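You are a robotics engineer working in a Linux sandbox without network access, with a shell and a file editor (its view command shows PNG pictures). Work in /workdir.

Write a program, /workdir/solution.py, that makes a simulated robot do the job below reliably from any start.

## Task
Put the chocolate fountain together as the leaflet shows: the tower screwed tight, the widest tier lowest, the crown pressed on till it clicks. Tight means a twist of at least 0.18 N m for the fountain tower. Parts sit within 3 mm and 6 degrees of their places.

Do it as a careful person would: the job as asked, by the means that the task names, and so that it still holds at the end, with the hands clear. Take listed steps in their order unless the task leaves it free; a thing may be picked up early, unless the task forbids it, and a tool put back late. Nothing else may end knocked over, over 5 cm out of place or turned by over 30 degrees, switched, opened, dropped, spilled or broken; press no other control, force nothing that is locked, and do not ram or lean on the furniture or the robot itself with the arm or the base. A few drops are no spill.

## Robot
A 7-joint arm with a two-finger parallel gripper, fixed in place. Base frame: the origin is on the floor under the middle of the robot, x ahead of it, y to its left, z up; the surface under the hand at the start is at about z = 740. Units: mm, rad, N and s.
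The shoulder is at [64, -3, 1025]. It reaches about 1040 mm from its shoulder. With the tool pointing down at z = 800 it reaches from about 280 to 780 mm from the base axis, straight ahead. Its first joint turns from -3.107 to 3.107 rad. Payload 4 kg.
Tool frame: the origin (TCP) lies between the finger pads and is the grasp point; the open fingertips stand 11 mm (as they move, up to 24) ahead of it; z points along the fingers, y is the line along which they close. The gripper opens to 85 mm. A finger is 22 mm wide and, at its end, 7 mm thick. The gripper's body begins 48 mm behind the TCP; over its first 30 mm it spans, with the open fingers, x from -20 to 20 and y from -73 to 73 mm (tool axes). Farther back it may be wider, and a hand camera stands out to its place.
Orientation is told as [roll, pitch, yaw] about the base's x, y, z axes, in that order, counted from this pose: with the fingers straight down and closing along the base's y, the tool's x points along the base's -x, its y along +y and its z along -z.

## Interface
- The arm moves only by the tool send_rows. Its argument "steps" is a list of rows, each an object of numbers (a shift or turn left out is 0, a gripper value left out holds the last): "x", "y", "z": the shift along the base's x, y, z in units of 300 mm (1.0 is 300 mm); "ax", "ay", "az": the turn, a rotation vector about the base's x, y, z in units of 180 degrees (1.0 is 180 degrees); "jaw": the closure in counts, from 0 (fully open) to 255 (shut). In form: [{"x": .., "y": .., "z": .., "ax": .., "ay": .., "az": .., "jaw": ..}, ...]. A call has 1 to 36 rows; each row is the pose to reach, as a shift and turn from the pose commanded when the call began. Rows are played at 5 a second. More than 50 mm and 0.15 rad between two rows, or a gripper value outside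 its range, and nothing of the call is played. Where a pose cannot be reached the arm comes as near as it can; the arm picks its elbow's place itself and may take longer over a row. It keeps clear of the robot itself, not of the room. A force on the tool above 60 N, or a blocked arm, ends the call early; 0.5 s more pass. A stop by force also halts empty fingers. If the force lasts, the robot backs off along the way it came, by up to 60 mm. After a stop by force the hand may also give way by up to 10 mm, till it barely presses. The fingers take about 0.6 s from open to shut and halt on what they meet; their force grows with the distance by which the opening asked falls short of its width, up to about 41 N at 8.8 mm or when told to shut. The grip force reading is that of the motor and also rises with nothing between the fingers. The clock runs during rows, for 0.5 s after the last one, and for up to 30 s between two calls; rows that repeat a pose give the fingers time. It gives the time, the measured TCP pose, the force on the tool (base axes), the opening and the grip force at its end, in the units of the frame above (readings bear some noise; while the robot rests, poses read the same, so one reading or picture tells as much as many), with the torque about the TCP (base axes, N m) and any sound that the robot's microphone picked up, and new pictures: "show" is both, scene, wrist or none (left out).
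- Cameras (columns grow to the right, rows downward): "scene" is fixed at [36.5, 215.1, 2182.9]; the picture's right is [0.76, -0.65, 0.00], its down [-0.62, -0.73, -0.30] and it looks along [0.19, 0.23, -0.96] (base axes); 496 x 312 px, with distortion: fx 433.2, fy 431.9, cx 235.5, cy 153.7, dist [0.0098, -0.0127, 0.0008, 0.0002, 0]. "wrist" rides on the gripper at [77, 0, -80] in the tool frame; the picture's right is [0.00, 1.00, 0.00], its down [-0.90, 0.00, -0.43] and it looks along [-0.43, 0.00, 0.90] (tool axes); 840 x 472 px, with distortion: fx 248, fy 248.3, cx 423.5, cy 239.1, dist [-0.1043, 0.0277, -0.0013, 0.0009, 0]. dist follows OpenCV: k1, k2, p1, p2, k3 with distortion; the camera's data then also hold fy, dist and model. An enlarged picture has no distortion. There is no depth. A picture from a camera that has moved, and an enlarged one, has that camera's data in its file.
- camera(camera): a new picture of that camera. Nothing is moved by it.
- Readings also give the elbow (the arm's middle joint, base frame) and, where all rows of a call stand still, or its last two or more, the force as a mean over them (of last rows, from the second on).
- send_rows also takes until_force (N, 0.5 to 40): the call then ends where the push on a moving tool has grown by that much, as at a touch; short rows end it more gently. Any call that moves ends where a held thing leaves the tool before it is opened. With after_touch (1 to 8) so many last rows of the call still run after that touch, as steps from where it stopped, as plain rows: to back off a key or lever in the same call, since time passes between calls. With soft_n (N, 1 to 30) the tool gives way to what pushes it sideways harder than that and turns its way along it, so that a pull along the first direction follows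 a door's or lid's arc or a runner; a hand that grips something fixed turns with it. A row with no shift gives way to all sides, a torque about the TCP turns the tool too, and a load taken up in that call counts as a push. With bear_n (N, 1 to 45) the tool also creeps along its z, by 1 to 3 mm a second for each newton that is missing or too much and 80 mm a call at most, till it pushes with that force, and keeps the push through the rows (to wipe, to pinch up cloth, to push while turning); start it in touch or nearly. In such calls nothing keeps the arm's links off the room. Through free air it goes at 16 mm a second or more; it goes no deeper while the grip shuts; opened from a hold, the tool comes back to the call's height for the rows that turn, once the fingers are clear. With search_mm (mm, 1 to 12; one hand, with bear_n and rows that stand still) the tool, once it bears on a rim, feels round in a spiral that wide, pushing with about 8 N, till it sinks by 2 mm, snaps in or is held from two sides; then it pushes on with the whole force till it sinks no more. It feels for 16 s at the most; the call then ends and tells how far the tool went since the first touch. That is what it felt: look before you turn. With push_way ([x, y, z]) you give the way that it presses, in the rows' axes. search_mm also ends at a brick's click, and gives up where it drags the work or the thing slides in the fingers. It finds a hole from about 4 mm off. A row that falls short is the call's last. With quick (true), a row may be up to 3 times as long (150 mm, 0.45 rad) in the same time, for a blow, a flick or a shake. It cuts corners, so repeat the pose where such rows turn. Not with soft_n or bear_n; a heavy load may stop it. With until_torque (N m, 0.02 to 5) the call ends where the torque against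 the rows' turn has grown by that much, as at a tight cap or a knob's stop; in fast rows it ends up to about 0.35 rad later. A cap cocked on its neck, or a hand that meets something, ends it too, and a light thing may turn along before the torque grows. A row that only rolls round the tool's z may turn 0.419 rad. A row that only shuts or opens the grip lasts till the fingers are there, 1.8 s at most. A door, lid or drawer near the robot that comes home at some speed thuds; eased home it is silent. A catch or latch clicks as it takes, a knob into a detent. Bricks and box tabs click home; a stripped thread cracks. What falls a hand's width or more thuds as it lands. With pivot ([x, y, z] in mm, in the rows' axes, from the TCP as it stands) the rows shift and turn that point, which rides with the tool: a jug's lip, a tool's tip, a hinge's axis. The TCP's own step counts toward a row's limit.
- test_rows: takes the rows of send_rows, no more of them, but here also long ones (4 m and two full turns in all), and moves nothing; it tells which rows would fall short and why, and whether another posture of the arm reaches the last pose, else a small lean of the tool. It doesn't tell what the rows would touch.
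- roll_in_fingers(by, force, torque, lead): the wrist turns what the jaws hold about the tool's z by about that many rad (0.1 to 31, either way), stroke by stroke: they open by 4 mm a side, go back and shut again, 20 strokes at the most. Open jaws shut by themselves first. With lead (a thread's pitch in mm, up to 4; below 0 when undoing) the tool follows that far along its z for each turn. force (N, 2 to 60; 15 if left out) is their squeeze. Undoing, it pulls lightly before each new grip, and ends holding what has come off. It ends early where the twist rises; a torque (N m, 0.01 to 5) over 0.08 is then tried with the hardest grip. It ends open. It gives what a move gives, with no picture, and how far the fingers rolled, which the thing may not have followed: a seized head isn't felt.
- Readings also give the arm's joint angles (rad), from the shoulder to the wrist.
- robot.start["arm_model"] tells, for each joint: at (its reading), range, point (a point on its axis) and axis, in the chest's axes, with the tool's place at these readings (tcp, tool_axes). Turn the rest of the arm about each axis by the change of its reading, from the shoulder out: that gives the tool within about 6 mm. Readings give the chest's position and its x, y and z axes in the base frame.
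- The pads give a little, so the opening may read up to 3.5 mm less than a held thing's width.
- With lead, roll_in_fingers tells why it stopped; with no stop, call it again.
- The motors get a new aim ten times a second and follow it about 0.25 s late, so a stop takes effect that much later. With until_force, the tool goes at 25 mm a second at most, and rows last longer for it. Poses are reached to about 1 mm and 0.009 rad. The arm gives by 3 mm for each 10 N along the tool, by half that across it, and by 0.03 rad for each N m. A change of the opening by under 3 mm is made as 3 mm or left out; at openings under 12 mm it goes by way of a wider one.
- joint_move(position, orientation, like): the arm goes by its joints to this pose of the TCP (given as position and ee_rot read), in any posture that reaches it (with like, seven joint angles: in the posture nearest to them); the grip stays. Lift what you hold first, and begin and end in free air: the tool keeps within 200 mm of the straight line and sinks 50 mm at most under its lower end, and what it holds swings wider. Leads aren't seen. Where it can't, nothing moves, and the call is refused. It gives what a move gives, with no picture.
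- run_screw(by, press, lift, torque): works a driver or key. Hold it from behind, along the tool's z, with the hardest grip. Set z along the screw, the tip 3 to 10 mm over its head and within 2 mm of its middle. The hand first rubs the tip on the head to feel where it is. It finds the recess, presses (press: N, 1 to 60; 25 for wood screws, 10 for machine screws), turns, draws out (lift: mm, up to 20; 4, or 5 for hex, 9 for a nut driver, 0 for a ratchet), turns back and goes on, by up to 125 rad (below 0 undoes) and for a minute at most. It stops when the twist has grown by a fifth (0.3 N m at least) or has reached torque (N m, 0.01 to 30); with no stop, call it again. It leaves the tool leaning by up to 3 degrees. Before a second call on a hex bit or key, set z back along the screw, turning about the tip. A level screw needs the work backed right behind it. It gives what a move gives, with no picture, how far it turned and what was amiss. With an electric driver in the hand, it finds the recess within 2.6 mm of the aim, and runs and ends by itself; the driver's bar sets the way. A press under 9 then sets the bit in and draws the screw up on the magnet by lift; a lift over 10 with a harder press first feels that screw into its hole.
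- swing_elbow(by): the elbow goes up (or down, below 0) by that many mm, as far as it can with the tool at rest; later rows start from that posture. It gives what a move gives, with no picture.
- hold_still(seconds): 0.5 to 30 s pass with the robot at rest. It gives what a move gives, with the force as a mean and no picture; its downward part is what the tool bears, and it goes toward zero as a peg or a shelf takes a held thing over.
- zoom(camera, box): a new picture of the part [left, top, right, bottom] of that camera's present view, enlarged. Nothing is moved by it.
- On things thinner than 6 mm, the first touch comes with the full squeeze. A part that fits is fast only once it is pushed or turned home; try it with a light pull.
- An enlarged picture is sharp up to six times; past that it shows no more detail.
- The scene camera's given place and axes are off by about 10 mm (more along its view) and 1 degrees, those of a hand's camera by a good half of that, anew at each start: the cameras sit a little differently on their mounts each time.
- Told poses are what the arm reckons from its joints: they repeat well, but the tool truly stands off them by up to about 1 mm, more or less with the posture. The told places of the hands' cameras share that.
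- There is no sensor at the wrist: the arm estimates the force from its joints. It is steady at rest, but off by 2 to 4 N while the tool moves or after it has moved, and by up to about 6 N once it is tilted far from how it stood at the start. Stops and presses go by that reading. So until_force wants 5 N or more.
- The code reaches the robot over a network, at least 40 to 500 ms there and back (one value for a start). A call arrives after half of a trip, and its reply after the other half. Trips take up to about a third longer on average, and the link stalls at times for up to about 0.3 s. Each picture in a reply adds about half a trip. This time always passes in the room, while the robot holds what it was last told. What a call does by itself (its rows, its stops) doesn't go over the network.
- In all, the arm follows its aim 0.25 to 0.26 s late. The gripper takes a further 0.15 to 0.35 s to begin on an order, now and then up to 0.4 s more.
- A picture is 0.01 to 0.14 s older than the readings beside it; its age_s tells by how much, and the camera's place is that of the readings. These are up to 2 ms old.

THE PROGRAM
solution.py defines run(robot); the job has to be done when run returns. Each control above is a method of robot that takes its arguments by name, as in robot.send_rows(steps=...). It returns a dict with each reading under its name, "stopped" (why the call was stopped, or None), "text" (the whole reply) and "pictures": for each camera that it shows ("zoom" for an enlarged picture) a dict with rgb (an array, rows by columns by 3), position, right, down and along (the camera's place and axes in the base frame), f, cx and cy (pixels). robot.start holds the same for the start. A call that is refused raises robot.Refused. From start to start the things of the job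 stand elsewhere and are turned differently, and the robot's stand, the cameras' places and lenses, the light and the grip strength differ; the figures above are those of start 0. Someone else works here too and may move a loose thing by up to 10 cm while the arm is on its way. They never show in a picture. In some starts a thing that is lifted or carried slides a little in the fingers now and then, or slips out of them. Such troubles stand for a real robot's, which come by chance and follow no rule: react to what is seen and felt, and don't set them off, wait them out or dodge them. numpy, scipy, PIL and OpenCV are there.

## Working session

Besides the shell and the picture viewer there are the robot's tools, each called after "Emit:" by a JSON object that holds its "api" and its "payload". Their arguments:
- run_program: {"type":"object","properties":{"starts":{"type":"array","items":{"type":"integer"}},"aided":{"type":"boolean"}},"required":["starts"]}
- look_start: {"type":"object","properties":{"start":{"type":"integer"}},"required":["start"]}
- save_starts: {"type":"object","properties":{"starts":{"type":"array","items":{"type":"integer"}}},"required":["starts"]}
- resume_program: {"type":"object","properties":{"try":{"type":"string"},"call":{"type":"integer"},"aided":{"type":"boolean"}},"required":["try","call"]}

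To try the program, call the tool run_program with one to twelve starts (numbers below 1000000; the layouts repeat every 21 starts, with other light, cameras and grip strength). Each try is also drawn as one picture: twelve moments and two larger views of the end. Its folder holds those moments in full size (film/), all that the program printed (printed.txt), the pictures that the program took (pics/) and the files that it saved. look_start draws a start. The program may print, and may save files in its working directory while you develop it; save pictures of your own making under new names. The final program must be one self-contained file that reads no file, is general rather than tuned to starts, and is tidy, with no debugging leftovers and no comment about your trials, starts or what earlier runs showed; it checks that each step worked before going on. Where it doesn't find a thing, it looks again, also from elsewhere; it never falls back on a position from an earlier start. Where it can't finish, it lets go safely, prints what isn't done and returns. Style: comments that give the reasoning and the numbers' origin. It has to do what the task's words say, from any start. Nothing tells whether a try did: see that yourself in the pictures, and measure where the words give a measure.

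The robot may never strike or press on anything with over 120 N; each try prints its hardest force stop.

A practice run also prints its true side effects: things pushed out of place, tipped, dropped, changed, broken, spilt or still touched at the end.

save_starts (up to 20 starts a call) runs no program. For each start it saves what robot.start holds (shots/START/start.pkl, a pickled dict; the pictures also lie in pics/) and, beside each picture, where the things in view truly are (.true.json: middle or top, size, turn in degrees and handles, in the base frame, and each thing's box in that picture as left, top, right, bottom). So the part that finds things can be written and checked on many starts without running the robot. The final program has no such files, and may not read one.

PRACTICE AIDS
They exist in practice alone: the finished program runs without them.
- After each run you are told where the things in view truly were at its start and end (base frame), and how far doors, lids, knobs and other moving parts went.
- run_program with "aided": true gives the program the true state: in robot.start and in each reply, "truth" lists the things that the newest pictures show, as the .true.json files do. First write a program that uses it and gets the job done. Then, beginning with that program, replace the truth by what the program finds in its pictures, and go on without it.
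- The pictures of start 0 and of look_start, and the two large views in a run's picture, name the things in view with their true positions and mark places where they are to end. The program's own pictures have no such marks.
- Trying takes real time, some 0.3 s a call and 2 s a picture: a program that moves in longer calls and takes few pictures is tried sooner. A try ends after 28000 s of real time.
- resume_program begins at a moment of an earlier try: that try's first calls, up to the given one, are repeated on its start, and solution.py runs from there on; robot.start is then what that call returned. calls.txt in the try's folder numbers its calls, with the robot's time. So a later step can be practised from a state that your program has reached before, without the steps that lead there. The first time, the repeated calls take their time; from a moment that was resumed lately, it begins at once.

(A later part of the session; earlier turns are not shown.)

```bash
cd /workdir; for s in 4; do echo "=== $s"; grep -v "dbg" runs/031_start$s/log.txt | grep -v "TRUTH fountain \(board\|leaflet\)" | grep -v "vantage" | cut -c1-170 | awk '/Setback/{c=0} {print}' | grep -v TRUTH | head -230; done
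```

```text
=== 4
== checkpoint 0 bowl t=0 real 0
table 0.11 [482.53 372.59 752.  ] -45.44 [453.5 270. ] motor [(array([425.42, 303.74, 752.  ]), array([0., 0., 1.]))]
calibrated 0.76 [ 4.3  -2.99 -9.52] [ 0.35 -0.39 -0.65] [420.08 305.29 752.  ]
stack 0.75 0.85 [-0.05  0.06 -0.53]
  found bowl foot [270.6 569.  750. ] tilt 0.9 az -151 0.85
  found sealing ring foot [420.1 500.1 760.5] tilt 1.7 az -171 0.84
  found crown foot [735.3 100.3 751.1] tilt 0.6 az -39 0.74
  found widest tier foot [189.2 390.9 752.1] tilt 0.7 az -40 0.85
  found wide tier foot [468.1 102.1 751.8] tilt 0.5 az -99 0.89
  found narrow tier foot [ 56.5 474.6 752.8] tilt 9.6 az -164 0.69
  found narrowest tier foot [573.6  25.8 751.5] tilt 0.9 az -128 0.86
  found auger foot [682.7 239.3 751.7] tilt 0.1 az -35 0.81
  found tower foot [561.3 118.1 775.1] tilt 91.9 az 82 0.76
  found spacer sleeve foot [772.6 222.  750.8] tilt 2.2 az -160 0.7
  found spacer sleeve foot [678.5   9.1 750.5] tilt 1.6 az 149 0.69
  found spacer sleeve foot [346.3 199.1 751.3] tilt 1.4 az 20 0.62
missing []
== checkpoint 38 bowl t=78 real 142
grip bowl True 1.23 tilt 0.0 [  0.   -54.03  86.07] open 22.0
  seen bowl foot [270.4 568.1 751.4] tilt 0.7 az -41 moved [ 0.29 -0.93  1.38] 0.76 0.92 0.91
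  seen bowl foot [270.4 568.1 751.5] tilt 0.7 az -42 moved [-0.01  0.    0.11] 0.74 0.89 0.9
  gap 2.4 27.1 [-3.4, 1.3, 2.0]
  lifted [-0.1  -1.81 35.26]
  wider 0.2 0.16
  held [ 0.92 -0.07  1.12] [ 0.64 -2.5   1.62] y -63.46 -0.53 0.2 0.42
Setback: the bowl lies askew in the fingers.
== checkpoint 49 bowl t=117 real 184
  NOTE 120.9 None the held thing left the tool; the commanded pose is now the measured one [436.6 390.2 941.3] 0.0
  SWING [ 0.04  0.1   0.    1.57 -0.25  1.22  0.82] [ 0.59  0.58  0.04  1.49 -0.5   1.06  0.42] the held thing left the tool; the commanded pose is now the measured one
Setback: the arm fell short on its way (the held thing left the tool; the commanded pose is now the measured one).
== checkpoint 51 bowl t=121 real 188
stack 0.75 0.8 [ 0.32  0.84 -0.21]
  found bowl foot [386.5 475.7 755.5] tilt 2.7 az -100 0.49
  found tower foot [544.1 121.  775. ] tilt 91.6 az 80 0.77
missing ['sealing ring']
stack 0.73 0.77 [-0.05 -0.06  0.08]
missing ['sealing ring']
stack 0.74 0.76 [-0.03  0.11  0.2 ]
missing ['sealing ring']
== checkpoint 81 bowl t=186 real 265
grip bowl True 1.03 tilt 0.0 [  0.   -54.03  86.07] open 22.0
  seen bowl foot [383.8 475.3 760.9] tilt 8.2 az -141 moved [-0.79 -0.66  0.84] 0.78 0.84 0.89
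  seen bowl foot [383.9 475.3 760.9] tilt 8.3 az -141 moved [0.09 0.01 0.07] 0.79 0.84 0.89
  gap 2.7 27.0 [0.2, 0.6, 1.6]
  lifted [ 0.69 -1.21 35.61]
  held [-2.17  0.61 -1.33] [ 1.62  1.08 -0.7 ] y -63.85 -0.52 0.74 0.81
  route 1 [0.23 0.11 0.06 0.37 0.11 0.36 0.2 ]
  held [ 0.09  0.25 -0.13] [-0.11  0.06 -0.03] y -63.63 -0.52 0.81 0.91
  route 1 [0.18 0.31 0.02 0.33 0.08 0.24 0.19]
  guide [ 0.65 -1.19 -0.25] 0.75 0.81
  route 1 [0.07 0.25 0.05 0.42 0.04 0.21 0.04]
  held [-0. -0. -0.] [ 0.  0. -0.] y -63.63 -0.52 0.8 0.91
  touch stopped in row 14: the force on the tool [-0.42 -0.25  5.43] [-0.3, 0.7, -0.9] [-0.1, -0.17, -0.05]
  down stopped in row 14: the force o [-0.42 -0.25 -0.57]
  held [ 0.02 -0.62 -0.33] [ 0.49 -0.04  0.01] y -64.09 -0.52 0.8 0.86
  part off [-0.41  0.73 -0.12] tilt 0.62
  on stack [-0.37  0.81 -0.47] 0.7 0.8 0.91 0.69
== checkpoint 111 sealing ring t=238 real 325
Setback: the sealing ring is not to be seen.
== checkpoint 112 sealing ring t=238 real 326
stack 0.71 0.87 [-0.42  0.66 -0.57]
  found sealing ring foot [421.1 499.1 760.3] tilt 1.1 az -176 0.83
missing []
== checkpoint 123 sealing ring t=258 real 342
grip sealing ring True 0.74 tilt 15.0 [-2.71  0.   20.18] open 66
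  seen sealing ring foot [421.4 498.4 759.8] tilt 0.4 az 102 moved [ 0.31 -0.59 -0.52] 0.98 0.98 0.87
  seen sealing ring foot [421.2 498.4 759.7] tilt 0.4 az 75 moved [-0.11 -0.05 -0.1 ] 0.98 0.97 0.87
  gap 47.5 31.8 [-2.5, 1.2, -0.4]
  lifted [-0.   -0.34 35.38]
  held [-0.27  0.53 -1.39] [-1.84 -5.67 -0.51] y 0.91 -0.03 0.81 0.81
  route 1 [0.11 0.43 0.02 0.62 0.42 0.58 1.09]
  held [ 0.63  0.01 -1.1 ] [-1.46  5.31 -0.71] y 0.83 -0.06 0.96 0.96
  guide [-0.6  -0.64 -0.22] 0.86 0.86
  held [-0. -0. -0.] [-0.  0. -0.] y 0.83 -0.06 0.96 0.96
  touch stopped in row 9: the force on the tool  [-0.15  0.31 12.75] [-0.7, 0.3, 0.0] [-0.02, -0.1, 0.1]
  touch stopped in row 4: the force on the tool  [-0.05 -0.09 12.85] [-1.5, -0.5, 0.8] [0.0, -0.15, 0.04]
  down stopped in row 4: the force on [-0.05 -0.09  6.85]
  held [ 0. -0.  0.] [-0.  0. -0.] y 0.83 -0.06 0.96 0.98
  part off [ 0.28 -0.13  6.63] tilt 0.22
  on stack [0.15 0.31 0.45] 0.24 0.97 0.98 0.75
== checkpoint 154 tower t=304 real 391
grip tower True 2.8 tilt 75.0 [-72.44   0.    31.32] open 52
  seen tower foot [544.1 120.6 774.3] tilt 91.5 az 80 moved [ 0.46 -0.18 -0.21] 0.79 0.78 0.9
  seen tower foot [544.1 119.9 773.8] tilt 91.2 az 80 moved [-0.05 -0.66 -0.01] 0.81 0.75 0.9
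  gap 32.7 32.2 [-0.4, 1.1, -1.1]
  lifted [ 0.49 -0.23 60.5 ]
  held [ 0.46  0.46 -1.49] [ 0.02 -0.61  0.09] y 0.58 -0.0 0.91 0.83
  route 2 [0.43 0.68 0.03 0.6  1.5  0.87 1.7 ]
  held [-0. -0. -0.] [-0. -0. -0.] y 0.58 -0.0 0.78 0.79
  route 1 [0.22 0.39 0.07 0.16 0.98 0.65 0.51]
  guide [0.72 0.51 0.03] 0.85 0.85
  route 1 [0.25 0.37 0.1  0.13 0.85 0.92 1.05]
  held [-0. -0. -0.] [ 0. -0.  0.] y 0.58 -0.0 0.76 0.8
  touch stopped in row 14: the force on the tool [0.07 0.13 5.23] [-0.4, 0.5, 0.0] [-0.01, -0.07, -0.27]
  down stopped in row 14: the force o [ 0.07  0.13 -0.77]
  held [ 0.19 -0.34 -0.67] [ 0.05 -0.44  0.19] y 0.57 -0.0 0.78 0.86
  part off [ 0.05  0.01 -0.58] tilt 0.12
  on stack [ 0.12  0.07 -0.33] 0.05 0.79 0.77 1.0
  seen tower foot [420.1 305.4 856.3] tilt 0.2 az 87 moved [-0.75  0.05  0.68] 0.87 0.68 1.0
  seen tower foot [420.1 305.7 856.3] tilt 0.2 az 86 moved [ 0.03  0.25 -0.05] 0.85 0.65 1.0
  gap 34.0 31.8 [-0.7, -0.6, 0.3]
  rolled 10.0 None [ 420.3  305.9 1033. ]
  NOTE 489.5 None the twist at the wrist rose to the torque asked for [ 419.7  305.9 1029.4] 51.6
  rolled 8.94 the twist at the wrist rose to the torque asked for [ 419.7  305.9 1029.4]
  on stack [-0.34 -0.24  0.84] 0.15 0.93 0.85 0.92
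== checkpoint 209 auger t=498 real 583
grip auger True 1.41 tilt -30.0 [ 98.51   0.   183.71] open 32
  seen auger foot [683.1 238.  751.3] tilt 0.7 az 108 moved [-0.21 -0.13 -0.32] 0.79 0.7 0.91
  seen auger foot [683.1 238.  751. ] tilt 0.8 az 106 moved [-0.06  0.24 -0.32] 0.75 0.66 0.91
  gap 13.5 31.8 [-0.2, 1.3, 1.2]
  lifted [-2.21  1.92 60.63]
  held [-1.79  0.65  2.3 ] [ 0.12 -1.11 -0.07] y 0.43 0.0 0.73 0.43
  route 1 [0.25 0.61 0.03 0.38 0.07 0.72 0.54]
  held [ 0.22  0.   -3.47] [-0.03  1.42  0.02] y 0.38 0.0 0.81 0.86
  route 1 [0.08 0.2  0.03 0.27 0.07 0.38 0.1 ]
  guide [-0.46 -0.78  1.08] 0.88 0.73
  held [-0.  0. -0.] [ 0.  0. -0.] y 0.38 0.0 0.8 0.78
  touch stopped in row 14: the force on the tool [-0.67  0.92  7.03] [-1.4, 3.4, 1.4] [-0.16, -0.21, -0.29]
  down stopped in row 14: the force o [-0.67  0.92  1.03]
  part off [-0.87  2.74  1.11] tilt 0.51
  on stack [ 0.71 -1.47  5.82] 1.16 0.48 0.48 0.35
  on stack [-0.23 -0.11  0.03] 0.63 0.66 0.66 0.4
== checkpoint 244 widest tier t=556 real 641
grip widest tier True 2.92 tilt 60.0 [-32.5    0.    29.38] open 62.4
  seen widest tier foot [189.6 389.9 751.1] tilt 0.4 az -156 moved [ 0.06 -1.07 -1.01] 0.86 1.0 0.72
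  seen widest tier foot [189.6 389.9 751. ] tilt 0.5 az -162 moved [-0.01  0.06 -0.08] 0.86 0.99 0.72
  gap 43.2 31.8 [-0.1, -0.9, -0.5]
  lifted [-0.91 -0.31 34.29]
  held [ 0.44  0.32 -0.7 ] [-0.01  0.01 -0.02] y 0.52 0.0 0.86 0.99
  route 3 [0.77 0.72 0.63 1.05 0.57 0.69 1.34]
  held [0. 0. 0.] [-0.  0.  0.] y 0.52 0.0 0.9 0.97
  route 1 [0.25 0.1  0.05 0.2  0.1  0.19 0.2 ]
  guide [-1.09  0.74  1.14] 0.93 0.93
  route 1 [0.2  0.18 0.07 0.32 0.06 0.21 0.12]
  held [0. 0. 0.] [0. 0. 0.] y 0.52 0.0 0.9 0.97
  touch stopped in row 13: the force on the tool [0.08 0.25 6.55] [-1.2, -0.8, -2.1] [-0.1, -0.16, 0.34]
  down stopped in row 13: the force o [0.08 0.25 0.55]
  held [ 0.35  0.06 -0.19] [-0.03  0.11 -0.05] y 0.56 0.0 0.83 0.98
  part off [ 0.43 -0.16  0.7 ] tilt 0.34
  on stack [ 0.55 -0.19  1.06] 0.41 0.85 0.98 0.55
== checkpoint 280 spacer sleeve t=622 real 698
grip spacer sleeve True 2.64 tilt 60.0 [-18.64   0.    21.73] open 60
  seen spacer sleeve foot [677.3   9.8 751.6] tilt 1.1 az 104 moved [-0.85  0.35  0.6 ] 0.85 0.95 1.0
  seen spacer sleeve foot [677.3   9.8 751.6] tilt 1.2 az 104 moved [ 0.01  0.03 -0.02] 0.85 0.94 1.0
  gap 42.1 31.5 [-0.5, 0.0, -3.5]
  lifted [ 1.12  1.59 36.4 ]
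  held [ 0.17  0.97 -0.49] [-0.15  0.3  -0.26] y 0.73 -0.0 0.83 0.86
  route 1 [0.85 0.88 0.05 0.6  0.05 0.3  0.49]
  held [-0.  0. -0.] [-0. -0. -0.] y 0.73 -0.0 0.85 0.87
  route 1 [0.26 0.09 0.06 0.19 0.11 0.19 0.2 ]
  guide [-0.08 -0.01  1.17] 0.94 0.94
  route 1 [0.23 0.17 0.1  0.32 0.09 0.19 0.1 ]
  held [-0.  0. -0.] [ 0. -0.  0.] y 0.74 -0.0 0.84 0.87
  touch stopped in row 13: the force on the tool [0.1  0.14 6.63] [-1.5, 0.6, -0.8] [-0.15, 0.01, 0.22]
  down stopped in row 13: the force o [0.1  0.14 0.63]
  held [-0.3  -0.   -0.35] [ 0.01 -1.72  0.03] y 0.74 -0.0 0.94 0.94
  part off [ 0.27 -0.16  0.13] tilt 1.13
  on stack [ 0.59 -0.44  0.03] 0.22 0.94 0.97 0.61
== checkpoint 314 wide tier t=680 real 757
grip wide tier True 2.32 tilt 68.0 [-32.28   0.    23.67] open 62.4
  seen wide tier foot [468.8 102.  751.1] tilt 0.4 az -115 moved [ 0.7  -0.23 -0.81] 0.88 0.81 0.77
  seen wide tier foot [468.8 102.  751.3] tilt 0.5 az -112 moved [-0.08 -0.03  0.15] 0.86 0.75 0.77
  gap 43.5 32.2 [-0.1, -1.0, 0.0]
  lifted [-0.04  0.06 35.41]
  held [ 0.37  0.71 -0.04] [ 0.03 -0.05  0.06] y 0.79 0.0 0.88 0.83
  route 2 [0.58 0.79 0.04 0.38 0.34 0.5  1.03]
  held [0. 0. 0.] [-0.  0. -0.] y 0.79 0.0 0.86 0.82
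  route 1 [0.3  0.13 0.01 0.11 0.17 0.24 0.13]
  guide [ 1.62 -0.67  0.37] 0.86 0.86
  route 1 [0.33 0.05 0.02 0.13 0.19 0.25 0.17]
  held [0. 0. 0.] [-0.  0. -0.] y 0.79 0.0 0.86 0.82
  touch stopped in row 13: the force on the tool [-0.38  0.48  6.43] [0.9, 0.8, 1.9] [-0.34, -0.08, -0.17]
  down stopped in row 13: the force o [-0.38  0.48  0.43]
  held [-0. -0. -0.] [0. 0. 0.] y 0.79 0.0 0.75 0.75
  part off [-0.02  0.44  0.1 ] tilt 0.43
  on stack [0.02 0.24 0.77] 0.46 0.78 0.78 0.57
== checkpoint 353 spacer sleeve t=753 real 821
grip spacer sleeve True 1.86 tilt 60.0 [-18.64   0.    21.73] open 60
  seen spacer sleeve foot [346.9 199.3 751.2] tilt 1.3 az -70 moved [ 0.65  0.02 -0.12] 0.85 0.96 1.0
  seen spacer sleeve foot [346.9 199.2 751.3] tilt 1.2 az -70 moved [-0.04 -0.09  0.07] 0.85 0.95 1.0
  gap 41.3 31.7 [-0.1, 0.8, 0.8]
  lifted [-1.22 -0.53 34.86]
  held [ 0.45  0.85 -0.06] [-0.22  0.35 -0.37] y 0.85 -0.01 0.84 0.86
  route 2 [0.58 0.79 0.03 0.42 0.51 0.55 1.14]
  held [-0. -0. -0.] [-0.  0. -0.] y 0.85 -0.01 0.82 0.86
  route 1 [0.28 0.15 0.05 0.08 0.13 0.26 0.18]
  guide [ 0.02 -0.05  0.6 ] 0.87 0.87
  route 1 [0.29 0.06 0.07 0.17 0.14 0.26 0.22]
  held [-0. -0. -0.] [-0.  0. -0.] y 0.85 -0.01 0.82 0.85
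  touch stopped in row 14: the force on the tool [0.33 0.2  6.06] [-0.6, 0.7, 1.0] [0.0, -0.03, -0.28]
  down stopped in row 14: the force o [0.33 0.2  0.06]
  held [-0.63 -0.04 -0.11] [ 0.01 -0.16  0.01] y 0.81 -0.0 0.92 0.95
  part off [ 0.44 -0.2  -0.79] tilt 0.09
  on stack [ 0.43  0.02 -0.17] 0.07 0.89 0.92 0.61
== checkpoint 387 narrow tier t=809 real 893
grip narrow tier True 1.37 tilt 60.0 [-29.03   0.    27.38] open 62.4
  seen narrow tier foot [ 56.7 474.5 749.2] tilt 11.7 az -177 moved [ 0.2   0.63 -0.87] 0.88 0.78 1.0
  seen narrow tier foot [ 56.7 474.7 749.1] tilt 11.7 az -177 moved [-0.06  0.21 -0.04] 0.88 0.75 1.0
  gap 44.3 32.2 [1.1, 0.4, -0.3]
  lifted [ 0.9  -0.35 34.85]
  held [ 0.67  0.1  -0.58] [ 0.03 -0.08  0.06] y 0.65 0.0 0.91 0.89
  route 2 [0.95 0.74 0.05 0.34 0.64 0.52 1.13]
  held [-0.67  0.   -1.14] [ 0.05 -0.38  0.08] y 0.68 0.0 0.89 0.99
  route 1 [0.32 0.14 0.01 0.09 0.14 0.25 0.18]
  guide [-0.01 -0.12  0.78] 0.86 0.86
  route 1 [0.34 0.06 0.02 0.17 0.15 0.25 0.22]
  held [-0.31 -0.01 -0.56] [ 0.01 -0.04  0.02] y 0.67 0.0 0.9 0.98
  touch stopped in row 13: the force on the tool [-0.07 -0.15  6.89] [0.3, 0.2, 1.4] [-0.25, 0.01, -0.28]
  down stopped in row 13: the force o [-0.07 -0.15  0.89]
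  held [-0.  0. -0.] [0. 0. 0.] y 0.67 0.0 0.88 0.88
  part off [ 0.05 -0.07  0.52] tilt 0.2
  on stack [ 0.03 -0.04  0.56] 0.36 0.8 0.84 0.57
== checkpoint 422 spacer sleeve t=868 real 951
grip spacer sleeve False 2.05 tilt 15.0 [-5.17  0.   30.25] open 60
  seen spacer sleeve foot [771.2 221.6 751.3] tilt 0.8 az 6 moved [-1.02 -0.6   0.36] 0.88 0.95 1.0
  seen spacer sleeve foot [771.  221.5 751.5] tilt 0.9 az 8 moved [-0.15 -0.03  0.2 ] 0.87 0.95 1.0
  gap 42.1 31.7 [0.0, 1.7, -1.2]
  lifted [-0.4   2.13 37.32]
  held [-0.36  0.35 -0.8 ] [-0.68 -1.44 -0.18] y 0.81 -0.01 0.83 0.87
  route 1 [0.2  0.48 0.   0.89 0.15 0.48 0.33]
  held [ 0.05 -0.11 -0.52] [0.25 0.43 0.07] y 0.75 -0.01 0.86 0.87
  touch stopped in row 14: the force on the tool [0.41 0.32 6.46] [-1.6, 0.8, -1.0] [-0.21, -0.29, -0.04]
  down stopped in row 14: the force o [0.41 0.32 0.46]
== checkpoint 442 spacer sleeve t=914 real 990
grip spacer sleeve True 2.3 tilt 60.0 [-18.64   0.    21.73] open 60
  seen spacer sleeve foot [607.9 151.7 751.3] tilt 1.0 az -131 moved [ 1.37 -1.19 -0.66] 0.88 0.95 1.0
  seen spacer sleeve foot [607.7 151.7 751.4] tilt 0.9 az -129 moved [-0.13 -0.    0.06] 0.87 0.94 1.0
  gap 40.5 32.3 [0.2, -1.3, -2.8]
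  lifted [-1.02 -0.4  35.27]
  held [ 0.28 -0.15 -0.54] [-0.16  0.54 -0.27] y 0.71 -0.0 0.82 0.86
```

```bash
cd /workdir; grep -v "vantage" runs/031_start4/log.txt | sed -n 1,60p | cut -c1-170 | tail -42; grep -n "checkpoint 442" runs/031_start4/log.txt; awk '/checkpoint 442/{p=1} p' runs/031_start4/log.txt | grep -v "vantage\|TRUTH fountain \(board\|leaflet\|bowl\|motor\|tower\)\|TRUTH \(seal\|spiral\|widest\|wide\|narrow t\)" | cut -c1-170 | head -120
```

```text
== checkpoint 38 bowl t=78 real 142
grip bowl True 1.23 tilt 0.0 [  0.   -54.03  86.07] open 22.0
  seen bowl foot [270.4 568.1 751.4] tilt 0.7 az -41 moved [ 0.29 -0.93  1.38] 0.76 0.92 0.91
    [dbg 002 take]
  seen bowl foot [270.4 568.1 751.5] tilt 0.7 az -42 moved [-0.01  0.    0.11] 0.74 0.89 0.9
    [dbg 003 take]
  gap 2.4 27.1 [-3.4, 1.3, 2.0]
  lifted [-0.1  -1.81 35.26]
  wider 0.2 0.16
  held [ 0.92 -0.07  1.12] [ 0.64 -2.5   1.62] y -63.46 -0.53 0.2 0.42
    [dbg 004 held]
Setback: the bowl lies askew in the fingers.
  TRUTH fountain motor [420.0, 306.0, 806.0] [752.0, 860.0] tilt 0 yaw -44.0
  TRUTH fountain bowl [266.0, 571.0, 781.0] [747.0, 814.0] tilt 7 yaw -41.0
  TRUTH sealing ring [420.0, 500.0, 763.0] [760.0, 766.0] tilt 0 yaw -44.0
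  TRUTH spiral auger [683.0, 240.0, 853.0] [752.0, 954.0] tilt 0 yaw -44.0
  TRUTH widest tier [189.0, 391.0, 770.0] [752.0, 788.0] tilt 0 yaw -129.0
  TRUTH spacer sleeve [772.0, 222.0, 763.0] [752.0, 774.0] tilt 0 yaw 86.0
  TRUTH wide tier [468.0, 102.0, 769.0] [752.0, 786.0] tilt 0 yaw 31.0
  TRUTH spacer sleeve [346.0, 199.0, 763.0] [752.0, 774.0] tilt 0 yaw 62.0
  TRUTH narrow tier [53.0, 474.0, 765.0] [736.0, 794.0] tilt 12 yaw 41.0
  TRUTH spacer sleeve [678.0, 10.0, 763.0] [752.0, 774.0] tilt 0 yaw 150.0
  TRUTH narrowest tier [574.0, 26.0, 767.0] [752.0, 782.0] tilt 0 yaw -44.0
  TRUTH fountain tower [560.0, 216.0, 772.0] [736.0, 808.0] tilt 92 yaw 168.0
  TRUTH fountain crown [735.0, 101.0, 766.0] [752.0, 780.0] tilt 0 yaw -178.0
  TRUTH fountain board [434.0, 320.0, 766.0] [740.0, 792.0] tilt 0 yaw -44.0
  TRUTH fountain leaflet [532.0, 693.0, 873.0] [740.0, 1005.0] tilt 0 yaw -49.0
== checkpoint 49 bowl t=117 real 184
  NOTE 120.9 None the held thing left the tool; the commanded pose is now the measured one [436.6 390.2 941.3] 0.0
  SWING [ 0.04  0.1   0.    1.57 -0.25  1.22  0.82] [ 0.59  0.58  0.04  1.49 -0.5   1.06  0.42] the held thing left the tool; the commanded pose is now the measured one
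Setback: the arm fell short on its way (the held thing left the tool; the commanded pose is now the measured one).
  TRUTH fountain motor [420.0, 306.0, 806.0] [752.0, 860.0] tilt 0 yaw -44.0
  TRUTH fountain bowl [382.0, 474.0, 783.0] [746.0, 820.0] tilt 9 yaw -45.0
  TRUTH sealing ring [420.0, 499.0, 765.0] [759.0, 772.0] tilt 9 yaw -49.0
  TRUTH spiral auger [683.0, 240.0, 853.0] [752.0, 954.0] tilt 0 yaw -44.0
  TRUTH widest tier [189.0, 391.0, 770.0] [752.0, 788.0] tilt 0 yaw -129.0
  TRUTH spacer sleeve [772.0, 222.0, 763.0] [752.0, 774.0] tilt 0 yaw 86.0
  TRUTH wide tier [468.0, 102.0, 769.0] [752.0, 786.0] tilt 0 yaw 31.0
  TRUTH spacer sleeve [346.0, 199.0, 763.0] [752.0, 774.0] tilt 0 yaw 62.0
  TRUTH narrow tier [53.0, 474.0, 765.0] [736.0, 794.0] tilt 12 yaw 41.0
  TRUTH spacer sleeve [678.0, 10.0, 763.0] [752.0, 774.0] tilt 0 yaw 150.0
  TRUTH narrowest tier [574.0, 26.0, 767.0] [752.0, 782.0] tilt 0 yaw -44.0
425:== checkpoint 442 spacer sleeve t=914 real 990
== checkpoint 442 spacer sleeve t=914 real 990
grip spacer sleeve True 2.3 tilt 60.0 [-18.64   0.    21.73] open 60
  seen spacer sleeve foot [607.9 151.7 751.3] tilt 1.0 az -131 moved [ 1.37 -1.19 -0.66] 0.88 0.95 1.0
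    [dbg 088 take]
  seen spacer sleeve foot [607.7 151.7 751.4] tilt 0.9 az -129 moved [-0.13 -0.    0.06] 0.87 0.94 1.0
    [dbg 089 take]
  gap 40.5 32.3 [0.2, -1.3, -2.8]
  lifted [-1.02 -0.4  35.27]
  held [ 0.28 -0.15 -0.54] [-0.16  0.54 -0.27] y 0.71 -0.0 0.82 0.86
    [dbg 090 held]
  route 1 [0.2  0.8  0.01 0.4  1.12 0.75 1.63]
  NOTE 939.2 thud the held thing left the tool; the commanded pose is now the measured one [610.1 181.9 967.6] 0.0
  SWING [-0.09  0.53  0.    2.07  1.3  -0.88 -0.7 ] [-0.1   0.56 -0.02  2.08  1.25 -0.87 -0.63] the held thing left the tool; the commanded pose is now the measured one
Setback: the arm fell short on its way (the held thing left the tool; the commanded pose is now the measured one).
  TRUTH spacer sleeve [609.0, 195.0, 763.0] [752.0, 774.0] tilt 0 yaw 93.0
  TRUTH spacer sleeve [420.0, 305.0, 956.0] [945.0, 967.0] tilt 0 yaw 45.0
  TRUTH spacer sleeve [420.0, 306.0, 916.0] [905.0, 927.0] tilt 0 yaw -163.0
  TRUTH narrowest tier [574.0, 26.0, 767.0] [752.0, 782.0] tilt 0 yaw -44.0
  TRUTH fountain crown [735.0, 101.0, 766.0] [752.0, 780.0] tilt 0 yaw -178.0
== checkpoint 455 spacer sleeve t=939 real 1014
stack 0.45 0.72 [-0.08  0.95 -0.48]
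  found spacer sleeve foot [349.7 118.4 761.2] tilt 93.9 az -131 0.52
missing []
    [dbg 091 survey]
== checkpoint 470 spacer sleeve t=967 real 1035
grip spacer sleeve True 4.67 tilt 76.0 [-14.19   0.    19.5 ] open 60
  seen spacer sleeve foot [344.3 114.4 761.2] tilt 94.1 az -130 moved [-5.34 -4.07 -0.05] 0.31 0.26 1.0
    [dbg 092 take]
Setback: the spacer sleeve is no longer where it was.
  TRUTH spacer sleeve [609.0, 195.0, 763.0] [752.0, 774.0] tilt 0 yaw 93.0
  TRUTH spacer sleeve [420.0, 305.0, 956.0] [945.0, 967.0] tilt 0 yaw 45.0
  TRUTH spacer sleeve [420.0, 306.0, 916.0] [905.0, 927.0] tilt 0 yaw -163.0
  TRUTH narrowest tier [574.0, 26.0, 767.0] [752.0, 782.0] tilt 0 yaw -44.0
  TRUTH fountain crown [735.0, 101.0, 766.0] [752.0, 780.0] tilt 0 yaw -178.0
== checkpoint 476 spacer sleeve t=982 real 1045
stack 0.47 0.74 [-0.03  0.03 -0.55]
  found spacer sleeve foot [326.8 153.9 759.6] tilt 85.1 az -138 0.5
missing []
    [dbg 093 survey]
== checkpoint 489 spacer sleeve t=1008 real 1063
grip spacer sleeve True 4.78 tilt 76.0 [-14.19   0.    19.5 ] open 60
  seen spacer sleeve foot [328.3 151.8 757.9] tilt 86.3 az -136 moved [ 1.79 -2.36 -2.  ] 0.13 0.06 1.0
    [dbg 094 take]
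Setback: the spacer sleeve is no longer where it was.
  TRUTH spacer sleeve [609.0, 195.0, 763.0] [752.0, 774.0] tilt 0 yaw 93.0
  TRUTH spacer sleeve [420.0, 305.0, 956.0] [945.0, 967.0] tilt 0 yaw 45.0
  TRUTH spacer sleeve [420.0, 306.0, 916.0] [905.0, 927.0] tilt 0 yaw -163.0
  TRUTH narrowest tier [574.0, 26.0, 767.0] [752.0, 782.0] tilt 0 yaw -44.0
  TRUTH fountain crown [735.0, 101.0, 766.0] [752.0, 780.0] tilt 0 yaw -178.0
== checkpoint 495 spacer sleeve t=1024 real 1071
stack 0.46 0.72 [-0.16 -0.06 -0.42]
  found spacer sleeve foot [611.  197.3 774.5] tilt 94.2 az 169 0.47
missing []
    [dbg 095 survey]
== checkpoint 509 spacer sleeve t=1053 real 1087
grip spacer sleeve True 3.55 tilt 76.0 [-14.19   0.    19.5 ] open 60
  seen spacer sleeve foot [610.2 194.8 769.8] tilt 89.9 az 171 moved [-0.88 -2.98 -3.84] 0.34 0.22 1.0
    [dbg 096 take]
Setback: the spacer sleeve is no longer where it was.
  TRUTH spacer sleeve [609.0, 195.0, 763.0] [752.0, 774.0] tilt 0 yaw 93.0
  TRUTH spacer sleeve [420.0, 305.0, 956.0] [945.0, 967.0] tilt 0 yaw 45.0
  TRUTH spacer sleeve [420.0, 306.0, 916.0] [905.0, 927.0] tilt 0 yaw -163.0
  TRUTH narrowest tier [574.0, 26.0, 767.0] [752.0, 782.0] tilt 0 yaw -44.0
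  TRUTH fountain crown [735.0, 101.0, 766.0] [752.0, 780.0] tilt 0 yaw -178.0
== checkpoint 516 spacer sleeve t=1070 real 1095
stack 0.46 0.73 [-0.03  0.08 -0.56]
  found spacer sleeve foot [343.2 140.2 762.6] tilt 93.0 az 42 0.52
missing []
    [dbg 097 survey]
== checkpoint 528 spacer sleeve t=1092 real 1109
Setback: there is no room to grip the spacer sleeve.
  TRUTH spacer sleeve [609.0, 195.0, 763.0] [752.0, 774.0] tilt 0 yaw 93.0
  TRUTH spacer sleeve [420.0, 305.0, 956.0] [945.0, 967.0] tilt 0 yaw 45.0
  TRUTH spacer sleeve [420.0, 306.0, 916.0] [905.0, 927.0] tilt 0 yaw -163.0
  TRUTH narrowest tier [574.0, 26.0, 767.0] [752.0, 782.0] tilt 0 yaw -44.0
  TRUTH fountain crown [735.0, 101.0, 766.0] [752.0, 780.0] tilt 0 yaw -178.0
== checkpoint 529 spacer sleeve t=1092 real 1113
stack 0.45 0.73 [ 0.27 -0.25 -0.27]
  found spacer sleeve foot [610.1 194.7 749.6] tilt 2.2 az -171 0.64
missing []
    [dbg 098 survey]
== checkpoint 541 spacer sleeve t=1120 real 1127
grip spacer sleeve True 7.9 tilt 60.0 [-18.64   0.    21.73] open 60
  seen spacer sleeve foot [610.  194.5 751. ] tilt 1.6 az -140 moved [ 0.07 -0.35  1.37] 0.85 0.94 1.0
    [dbg 099 take]
  seen spacer sleeve foot [609.7 194.4 751.3] tilt 1.1 az -135 moved [-0.23 -0.08  0.37] 0.86 0.94 1.0
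    [dbg 100 take]
  gap 40.8 31.9 [-0.1, 0.1, 0.6]
  lifted [-0.47 -0.78 37.56]
  held [ 0.4  -0.61 -0.08] [-0.01  0.42 -0.02] y 0.66 0.0 0.82 0.84
    [dbg 101 held]
  route 1 [0.18 0.81 0.04 0.47 0.95 0.47 1.54]
  held [-0.  0. -0.] [ 0. -0.  0.] y 0.66 0.0 0.83 0.85
    [dbg 102 held]
  route 1 [0.37 0.16 0.01 0.07 0.16 0.29 0.23]
  guide [-0.25 -0.75  0.63] 0.83 0.83
    [dbg 103 guide]
  route 1 [0.35 0.08 0.06 0.17 0.17 0.3  0.25]
  held [-0.67  0.11 -0.08] [-0.07  4.16 -0.1 ] y 0.74 -0.0 0.83 0.91
    [dbg 104 held]
  TRUTH spacer sleeve [420.0, 306.0, 1088.0] [1076.0, 1100.0] tilt 2 yaw 125.0
  TRUTH spacer sleeve [420.0, 305.0, 956.0] [945.0, 967.0] tilt 0 yaw 45.0
  TRUTH spacer sleeve [420.0, 306.0, 916.0] [905.0, 927.0] tilt 0 yaw -163.0
  touch stopped in row 14: the force on the tool [0.39 0.09 6.04] [-0.5, -0.9, -0.1] [0.05, -0.21, -0.35]
  down stopped in row 14: the force o [0.39 0.09 0.04]
  held [-0.54 -0.06 -0.42] [ 0.13 -1.76  0.19] y 0.73 0.0 0.95 0.95
    [dbg 105 held]
  part off [ 0.75 -0.49 -0.57] tilt 1.6
  on stack [ 0.43 -0.28 -0.46] 0.1 0.92 0.94 0.6
    [dbg 106 check]
  TRUTH spacer sleeve [420.0, 305.0, 996.0] [985.0, 1007.0] tilt 0 yaw 125.0
  TRUTH spacer sleeve [420.0, 305.0, 956.0] [945.0, 967.0] tilt 0 yaw 45.0
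  TRUTH spacer sleeve [420.0, 306.0, 916.0] [905.0, 927.0] tilt 0 yaw -163.0
== checkpoint 575 narrowest tier t=1184 real 1176
grip narrowest tier True 0.91 tilt 45.0 [-22.67   0.    33.29] open 62.4
  seen narrowest tier foot [574.   25.  752.1] tilt 0.1 az -81 moved [ 0.52 -0.68  0.41] 0.88 0.75 1.0
    [dbg 107 take]
  seen narrowest tier foot [574.   25.1 752. ] tilt 0.1 az -81 moved [ 0.    0.1  -0.11] 0.86 0.69 1.0
    [dbg 108 take]
  gap 43.2 31.3 [0.8, 0.4, -0.3]
```

```bash
cd /workdir; for s in 6 10; do echo "=== $s"; grep -v "dbg\|vantage" runs/031_start$s/log.txt | grep -n -B10 -A24 "Setback"  | grep -v "TRUTH fountain \(board\|leaflet\)" | cut -c1-170 | head -60; done; grep -c Setback runs/031_*/log.txt; grep -h "checkpoint.*end" runs/031_*/log.txt
```

```text
=== 6
73-  held [-0. -0. -0.] [ 0. -0. -0.] y 1.37 0.0 0.85 0.9
74-  TRUTH fountain motor [282.0, 509.0, 806.0] [752.0, 860.0] tilt 0 yaw -46.0
75-  TRUTH fountain tower [281.0, 510.0, 990.0] [894.0, 1087.0] tilt 1 yaw -60.0
76-  touch stopped in row 14: the force on the tool [ 0.65 -0.44  6.4 ] [-0.4, 1.4, -2.4] [0.13, 0.37, 0.12]
77-  down stopped in row 14: the force o [ 0.65 -0.44  0.4 ]
78-  held [-0.34 -0.3  -0.93] [ 0.   -0.56  0.13] y 1.28 0.01 0.83 0.59
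79-  part off [ 0.53 -0.88 -0.17] tilt 0.25
80-  on stack [ 0.42 -1.12  0.03] 0.32 0.9 0.88 1.0
81-  TRUTH fountain motor [282.0, 509.0, 806.0] [752.0, 860.0] tilt 0 yaw -46.0
82-  TRUTH fountain tower [282.0, 509.0, 952.0] [856.0, 1049.0] tilt 0 yaw -62.0
83:Setback: there is no clear way for the arm.
84-  TRUTH fountain motor [282.0, 509.0, 806.0] [752.0, 860.0] tilt 0 yaw -46.0
85-  TRUTH fountain bowl [282.0, 509.0, 858.0] [837.0, 879.0] tilt 0 yaw -24.0
86-  TRUTH sealing ring [282.0, 510.0, 844.0] [841.0, 847.0] tilt 0 yaw -17.0
87-  TRUTH spiral auger [543.0, 435.0, 853.0] [752.0, 954.0] tilt 0 yaw -46.0
88-  TRUTH widest tier [108.0, 584.0, 770.0] [752.0, 788.0] tilt 0 yaw -46.0
89-  TRUTH spacer sleeve [591.0, 483.0, 758.0] [736.0, 780.0] tilt 24 yaw -7.0
90-  TRUTH wide tier [347.0, 328.0, 769.0] [752.0, 786.0] tilt 0 yaw -46.0
91-  TRUTH spacer sleeve [516.0, 164.0, 759.0] [738.0, 780.0] tilt 27 yaw -62.0
92-  TRUTH narrow tier [-19.0, 720.0, 768.0] [752.0, 784.0] tilt 0 yaw -133.0
93-  TRUTH spacer sleeve [611.0, 314.0, 763.0] [752.0, 774.0] tilt 0 yaw -145.0
94-  TRUTH narrowest tier [401.0, 185.0, 767.0] [752.0, 782.0] tilt 0 yaw -133.0
95-  TRUTH fountain tower [282.0, 509.0, 952.0] [856.0, 1049.0] tilt 0 yaw -62.0
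96-  TRUTH fountain crown [636.0, 413.0, 766.0] [752.0, 780.0] tilt 0 yaw -75.0
98-== checkpoint 137 tower t=243 real 322
99-  strays 40 34
100-stack 0.58 0.78 [-0.55 -1.5  -0.41]
101-missing ['tower']
102-  on stack [0.48 1.01 0.45] 0.04 0.92 0.92 0.58
103-  TRUTH fountain motor [282.0, 509.0, 806.0] [752.0, 860.0] tilt 0 yaw -46.0
104-  TRUTH fountain tower [282.0, 509.0, 952.0] [856.0, 1049.0] tilt 0 yaw -62.0
105-  seen tower foot [282.1 507.9 856.4] tilt 0.2 az -62 moved [-0.02 -1.35 -0.01] 0.92 0.87 1.0
106-  seen tower foot [282.2 507.7 856.4] tilt 0.2 az -63 moved [ 0.08 -0.17 -0.01] 0.92 0.83 1.0
107-  gap 34.0 24.5 [-0.9, 2.7, 0.5]
=== 10
271-  held [-1.29  0.09  0.12] [-0.22 -2.41 -0.37] y 0.95 -0.01 0.92 0.96
272-  part off [ 0.08 -0.09 -0.13] tilt 2.08
273-  on stack [-0.55 -0.44 -0.24] 0.78 0.85 0.92 0.57
274-  TRUTH fountain motor [238.0, 487.0, 806.0] [752.0, 860.0] tilt 0 yaw -45.0
275-  TRUTH spacer sleeve [238.0, 486.0, 996.0] [985.0, 1007.0] tilt 0 yaw 16.0
276-  TRUTH spacer sleeve [238.0, 486.0, 956.0] [945.0, 967.0] tilt 0 yaw 96.0
277-== checkpoint 442 narrowest tier t=1024 real 1059
278-grip narrowest tier True 1.52 tilt 0.0 [ 0.    0.   38.12] open 62.4
279-  seen narrowest tier foot [386.  202.7 752. ] tilt 0.3 az -75 moved [-0.02 -1.24 -1.  ] 0.86 0.6 1.0
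280-  seen narrowest tier foot [386.3 203.  751.9] tilt 0.3 az -96 moved [ 0.26  0.25 -0.04] 0.46 0.36 1.0
281:Setback: the narrowest tier is no longer where it was.
282-  TRUTH fountain motor [238.0, 487.0, 806.0] [752.0, 860.0] tilt 0 yaw -45.0
283-  TRUTH fountain bowl [238.0, 486.0, 858.0] [837.0, 879.0] tilt 0 yaw -16.0
284-  TRUTH sealing ring [238.0, 487.0, 844.0] [841.0, 847.0] tilt 0 yaw -71.0
285-  TRUTH spiral auger [237.0, 485.0, 961.0] [860.0, 1062.0] tilt 0 yaw 99.0
286-  TRUTH widest tier [238.0, 486.0, 887.0] [869.0, 905.0] tilt 0 yaw 16.0
287-  TRUTH wide tier [237.0, 486.0, 928.0] [911.0, 945.0] tilt 0 yaw -38.0
288-  TRUTH narrow tier [237.0, 487.0, 969.0] [953.0, 985.0] tilt 0 yaw 30.0
289-  TRUTH spacer sleeve [238.0, 486.0, 956.0] [945.0, 967.0] tilt 0 yaw 96.0
290-  TRUTH narrowest tier [453.0, 201.0, 767.0] [752.0, 782.0] tilt 0 yaw -46.0
291-  TRUTH fountain tower [238.0, 487.0, 943.0] [847.0, 1040.0] tilt 0 yaw -125.0
292-  TRUTH fountain crown [625.0, 398.0, 760.0] [735.0, 784.0] tilt 18 yaw 29.0
294-== checkpoint 452 narrowest tier t=1044 real 1072
295-stack 0.42 0.71 [-0.72 -1.14 -0.48]
296-  found narrowest tier foot [452.1 201.8 753.1] tilt 1.9 az -44 0.66
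297-missing []
298-== checkpoint 465 narrowest tier t=1069 real 1085
299-grip narrowest tier True 1.31 tilt 0.0 [ 0.    0.   38.12] open 62.4
300-  seen narrowest tier foot [452.4 200.5 752.2] tilt 0.2 az -117 moved [-0.12 -1.02 -0.89] 0.93 0.79 1.0
301-  seen narrowest tier foot [452.3 200.6 752.2] tilt 0.2 az -128 moved [-0.07  0.07 -0.08] 0.92 0.8 1.0
302-  gap 44.0 39.7 [-0.2, -1.6, -0.8]
303-  lifted [-1.95 -1.09 35.19]
304-  held [ 0.23  0.23 -0.85] [ 0.12 -0.28 -0.  ] y 0.83 0.0 0.94 0.95
305-  route 1 [0.73 0.51 0.04 0.91 0.04 1.22 0.32]
runs/031_start1/log.txt:0
runs/031_start10/log.txt:1
runs/031_start13/log.txt:0
runs/031_start14/log.txt:0
runs/031_start15/log.txt:0
runs/031_start16/log.txt:0
runs/031_start2/log.txt:3
runs/031_start3/log.txt:3
runs/031_start4/log.txt:8
runs/031_start5/log.txt:0
runs/031_start6/log.txt:1
runs/031_start8/log.txt:0
== checkpoint 510 end t=1023 real 1022
== checkpoint 536 end t=1190 real 1169
== checkpoint 477 end t=909 real 981
== checkpoint 483 end t=967 real 1006
== checkpoint 468 end t=986 real 1011
== checkpoint 494 end t=1000 real 1028
== checkpoint 598 end t=1174 real 1173
== checkpoint 546 end t=1010 real 1044
== checkpoint 642 end t=1286 real 1250
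== checkpoint 475 end t=901 real 943
== checkpoint 486 end t=916 real 973
== checkpoint 492 end t=1004 real 1019
```

```bash
cd /workdir; cat my/bench.py my/dev.py my/st.py my/res.py my/ed.py; ls my
```

```text
# the finder on all saved surveys of a run: bench.py RUN [starts]
exec(open('/workdir/my/st.py').read())
import re,json
ORDER=[BOWL,RING,CROWN]+TIERS+[AUGER,TOWER,SLEEVE]
def truths(d,s):
    T=[]
    for k in ('scene','wrist'): T+=[(t['name'],np.array(t['centre']),t['tilt']) for t in json.load(open(f'/workdir/shots/{s%21}/pics/000_{k}.true.json'))['things']]
    for l in lines(d):
        m=re.match(r'  TRUTH (.*?) \[(.*?)\] .* tilt (\d+)',l)
        if m: T.append((m[1],np.array(eval(m[2])),int(m[3])))
    return [(SHAPES[n],c,t) for n,c,t in T if n in SHAPES]
def lines(d):
    f='/workdir/runs/%s/log.txt'%d
    return open(f if os.path.exists(f) else f[:-7]+'printed.txt').read().splitlines()
def cases(d):
    """(pkl, following state) of each survey round"""
    out=[];pend=[]
    for l in lines(d):
        m=re.search(r'dbg (\d+) survey',l)
        if m: pend.append(m[1])
        m=re.match(r'== checkpoint (\d+)',l)
        if m: out+=[(p,int(m[1])) for p in pend]; pend=[]
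    return out
def setup(d,p,n,cache={}):
    V,B,_=load_dbg('/workdir/runs/%s/dbg/%s_survey.pkl'%(d,p)); job=state('%s/state_%03d.pkl'%(d,n)); pl=job.planner
    if d not in cache:
        board=find_board(V,pl.bench.table); cache[d]=pl.bench._replace(board=board)
    return V,cache[d],pl.built,[st.shape for st in job.steps]
def report(S,F,wanted,T):
    out=[]
    for sh in ORDER:
        c=[f for f in F if f.body.shape is sh]; nm=sh.name.replace(' tier','').split()[-1]
        out+=[nm+' MISSING']*(wanted.count(sh)-len(c))
        for f in c:
            e=min([np.linalg.norm(f.body.middle-c) for s,c,t in T if s is sh]+[999])
            out.append('%s %.2f'%(nm,S.merit(f))+(' E%.0f'%e if e>5 else '')+(' az%.0f'%np.degrees(np.arctan2(f.body.axis[1],f.body.axis[0])) if sh is TOWER else ''))
    return ', '.join(out)
if __name__=='__main__' and len(sys.argv)>1 and sys.argv[0].endswith('bench.py'):
    for a in sys.argv[2:]:
        s=int(a.split(':')[0]); d='%s_start%d'%(sys.argv[1],s); T=truths(d,s); C=cases(d)
        setup(d,*C[0])
        for p,n in C:
            if ':' in a and p not in a.split(':')[1].split(',') or ':' not in a and p!=C[0][0]: continue
            V,bench,built,wanted=setup(d,p,n); t=time.time()
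            S=Search(V,bench,built+bench.fixtures()[:2]); F=[]
            for sh in ORDER:
                if sh in wanted: F+=S.find(sh,[UP]+FALLEN.get(sh,[]),wanted.count(sh))
            print(s,p,len(V),'%.0fs'%(time.time()-t),report(S,F,wanted,T),flush=True)
            sheet([draw(v,S.known) for v in V],2 if len(V)<5 else 3,'my/b_%d_%s.png'%(s,p),1 if len(V)<5 else 0.66)
# development helpers: loads the sources and draws overlays
import glob,pickle,sys,os,time
for _f in sorted(glob.glob('/workdir/src/*.py')): exec(compile(open(_f).read(),_f,'exec'))
np.set_printoptions(precision=2,suppress=True,linewidth=170)
def draw(view,bodies,others=(),crop=None,col=(0,255,0),im=None):
    im=view.rgb.copy() if im is None else im
    for b in bodies:
        _,uv,_,_=view.edges_of(b,[o for o in list(bodies)+list(others) if o is not b],96)
        for q in uv: cv2.circle(im,tuple(np.round(q*16).astype(int)),10,col,-1,cv2.LINE_AA,4)
    return im
def sheet(ims,cols,name='my/m.png',sc=1):
    ims=[cv2.resize(i,None,fx=sc,fy=sc,interpolation=cv2.INTER_AREA) if sc!=1 else i for i in ims]
    H=max(i.shape[0] for i in ims);W=max(i.shape[1] for i in ims)
    ims=[cv2.copyMakeBorder(i,0,H-i.shape[0],0,W-i.shape[1],0) for i in ims]
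    while len(ims)%cols: ims.append(np.zeros_like(ims[0]))
    cv2.imwrite('/workdir/'+name,np.vstack([np.hstack(ims[i:i+cols]) for i in range(0,len(ims),cols)])[...,::-1])
def label(im,t): im=np.ascontiguousarray(im); cv2.putText(im,t,(4,18),0,.6,(255,255,0),2); return im
def show(b): return '%s foot %s tilt %.1f az %.0f'%(b.shape.name,b.foot.round(1),np.degrees(angle(b.axis,UP)),np.degrees(np.arctan2(b.axis[1],b.axis[0])))
def edge_stats(body,views,others=(),reach=2):
    out={}
    for v in views:
        P,uv,n,lab=v.edges_of(body,others,96)
        if len(uv)<3: continue
        off,st=v.find_steps(uv,n,max(3,int(reach*v.scale(body.middle))))
        d=P-body.foot; rad=unit(d-np.outer(d@body.axis,body.axis))
        G=np.c_[((v.pixel(P+.1*rad)-uv)*n).sum(1),((v.pixel(P+.1*body.axis)-uv)*n).sum(1)]*10
        for l in set(lab): out.setdefault(l,[]).append(np.c_[G,off,st][lab==l])
    for l in sorted(out):
        A=np.vstack(out[l]); x=np.zeros(2)
        for _ in range(20):
            r=A[:,2]-A[:,:2]@x; w=np.minimum(A[:,3],.2)/(1+(r/1.0)**2); x=np.linalg.solve(A[:,:2].T@(A[:,:2]*w[:,None])+1e-2*np.eye(2),A[:,:2].T@(w*A[:,2]))
        print('   edge',l,body.shape.section[l%100],'-> ',body.shape.section[l%100]+x,'n',len(A),'inl %.2f'%np.mean((abs(r)<1.2)&(A[:,3]>.03)),'str %.2f'%np.median(A[:,3]))
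SHAPES={'fountain motor':MOTOR,'fountain bowl':BOWL,'sealing ring':RING,'spiral auger':AUGER,'spacer sleeve':SLEEVE,'fountain tower':TOWER,'fountain crown':CROWN,**{t.name:t for t in TIERS}}
MOUNT0=np.array([8.1,4.45,-5.3,*np.radians([-.11,.28,.1])])
def view_of(z,gap=85,mount=MOUNT0):
    R=np.c_[z['right'],z['down'],z['along']]@CAMERA_AXES; R=Rotation.from_matrix(R).as_matrix()
    return View(z,(np.array(z['position'])-R@CAMERA_AT,R),gap,mount)
def log(*a): print(*[np.round(x,2) if isinstance(x,(float,np.floating,np.ndarray)) else x for x in a])
BY={k.name:k for k in list(SHAPES.values())+list(FIXTURES)}
def load_dbg(f):
    D=pickle.load(open(f,'rb')); B=lambda t:None if t is None else Body(BY[t[0]],t[1],t[2]); V=[]
    for v in D['views']:
        pic=dict(v['pic']); pic['rgb']=cv2.imdecode(pic['rgb'],1); V.append(View(pic,v['tool'],v['gap'],v['mount'])); V[-1].held=B(v['held'])
    return V,[B(t) for t in D['bodies']],[B(t) for t in D['others']]
def dbg(*a): pass
# offline: sources + restore of a saved state
exec(open('/workdir/my/dev.py').read())
import pickle as _pk
class Dummy:
    start={}; Refused=type('Refused',(Exception,),{}); n=0
def _names():
    d={k:v for k,v in globals().items() if isinstance(v,(type,Shape)) and k not in('tier','Rotation')}
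    d.update({'T%d'%i:t for i,t in enumerate(TIERS)}); return d
def state(path):
    N=_names(); N['ROBOT']=Dummy()
    class U(_pk.Unpickler):
        def persistent_load(s,k): return N[k]
    job=U(open('/workdir/runs/'+path,'rb')).load()
    if not hasattr(job,'sure'): job.sure=True; job.planner.bumps=[]; job.steps=STEPS[-len(job.steps):]
    return job
def truth(*a): pass
def checkpoint(*a): pass
def run(robot):
    job=restore(robot,open('/workdir/my/resume.txt').read().strip())
    job.run()
def edit(p,*pairs):
    p='/workdir/src/'+p if '/' not in p else p
    s=open(p).read()
    for a,b in pairs:
        assert s.count(a)==1,(p,a,s.count(a))
        s=s.replace(a,b)
    open(p,'w').write(s)
__pycache__
b_10_001.png
b_11_001.png
b_12_001.png
b_15_001.png
b_16_001.png
b_17_001.png
b_17_078.png
b_18_001.png
b_19_001.png
b_1_001.png
b_2_001.png
b_2_084.png
b_2_086.png
b_3_001.png
b_3_075.png
b_3_093.png
b_3_097.png
b_3_099.png
b_3_112.png
b_4_001.png
b_5_001.png
b_6_001.png
b_7_001.png
b_7_104.png
b_7_106.png
b_8_001.png
b_9_001.png
base.py
bench.py
build.py
cal0.pkl
collect.py
data.py
dev.py
devtail.py
e1.py
e2.py
e3.py
ed.py
exp.py
geo.py
hand.py
kin_test.py
m.png
m2.png
mont.py
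montage0.py
o1.txt
o2.txt
ov00.png
ov01.png
ov02.png
ov03.png
ov04.png
ov05.png
ov06.png
ov07.png
ov08.png
ov09.png
ov10.png
ov11.png
ov12.png
ov13.png
ov14.png
ov15.png
ov16.png
ov17.png
ov18.png
ov19.png
ov20.png
ov21.png
ov22.png
ov23.png
ov24.png
ov25.png
ov26.png
ov27.png
ov28.png
ov29.png
ov30.png
ov31.png
ov32.png
ov33.png
ov34.png
ov35.png
ov36.png
ov37.png
ov38.png
ov39.png
ov40.png
plan_test.py
rect.py
res.py
resume.txt
scenes0.png
scenes1.png
src_v1
src_v2
src_v3
st.py
stats.py
t1.py
t10.py
t11.py
t12.py
t13.py
t14.py
t15.py
t16.py
t17.py
t18.py
t2.py
t3.py
t4.py
t5.py
t6.py
t7.py
t8.py
t9.py
truths.py
wall.py
x1.py
x2.py
x3.py
x4.py
```

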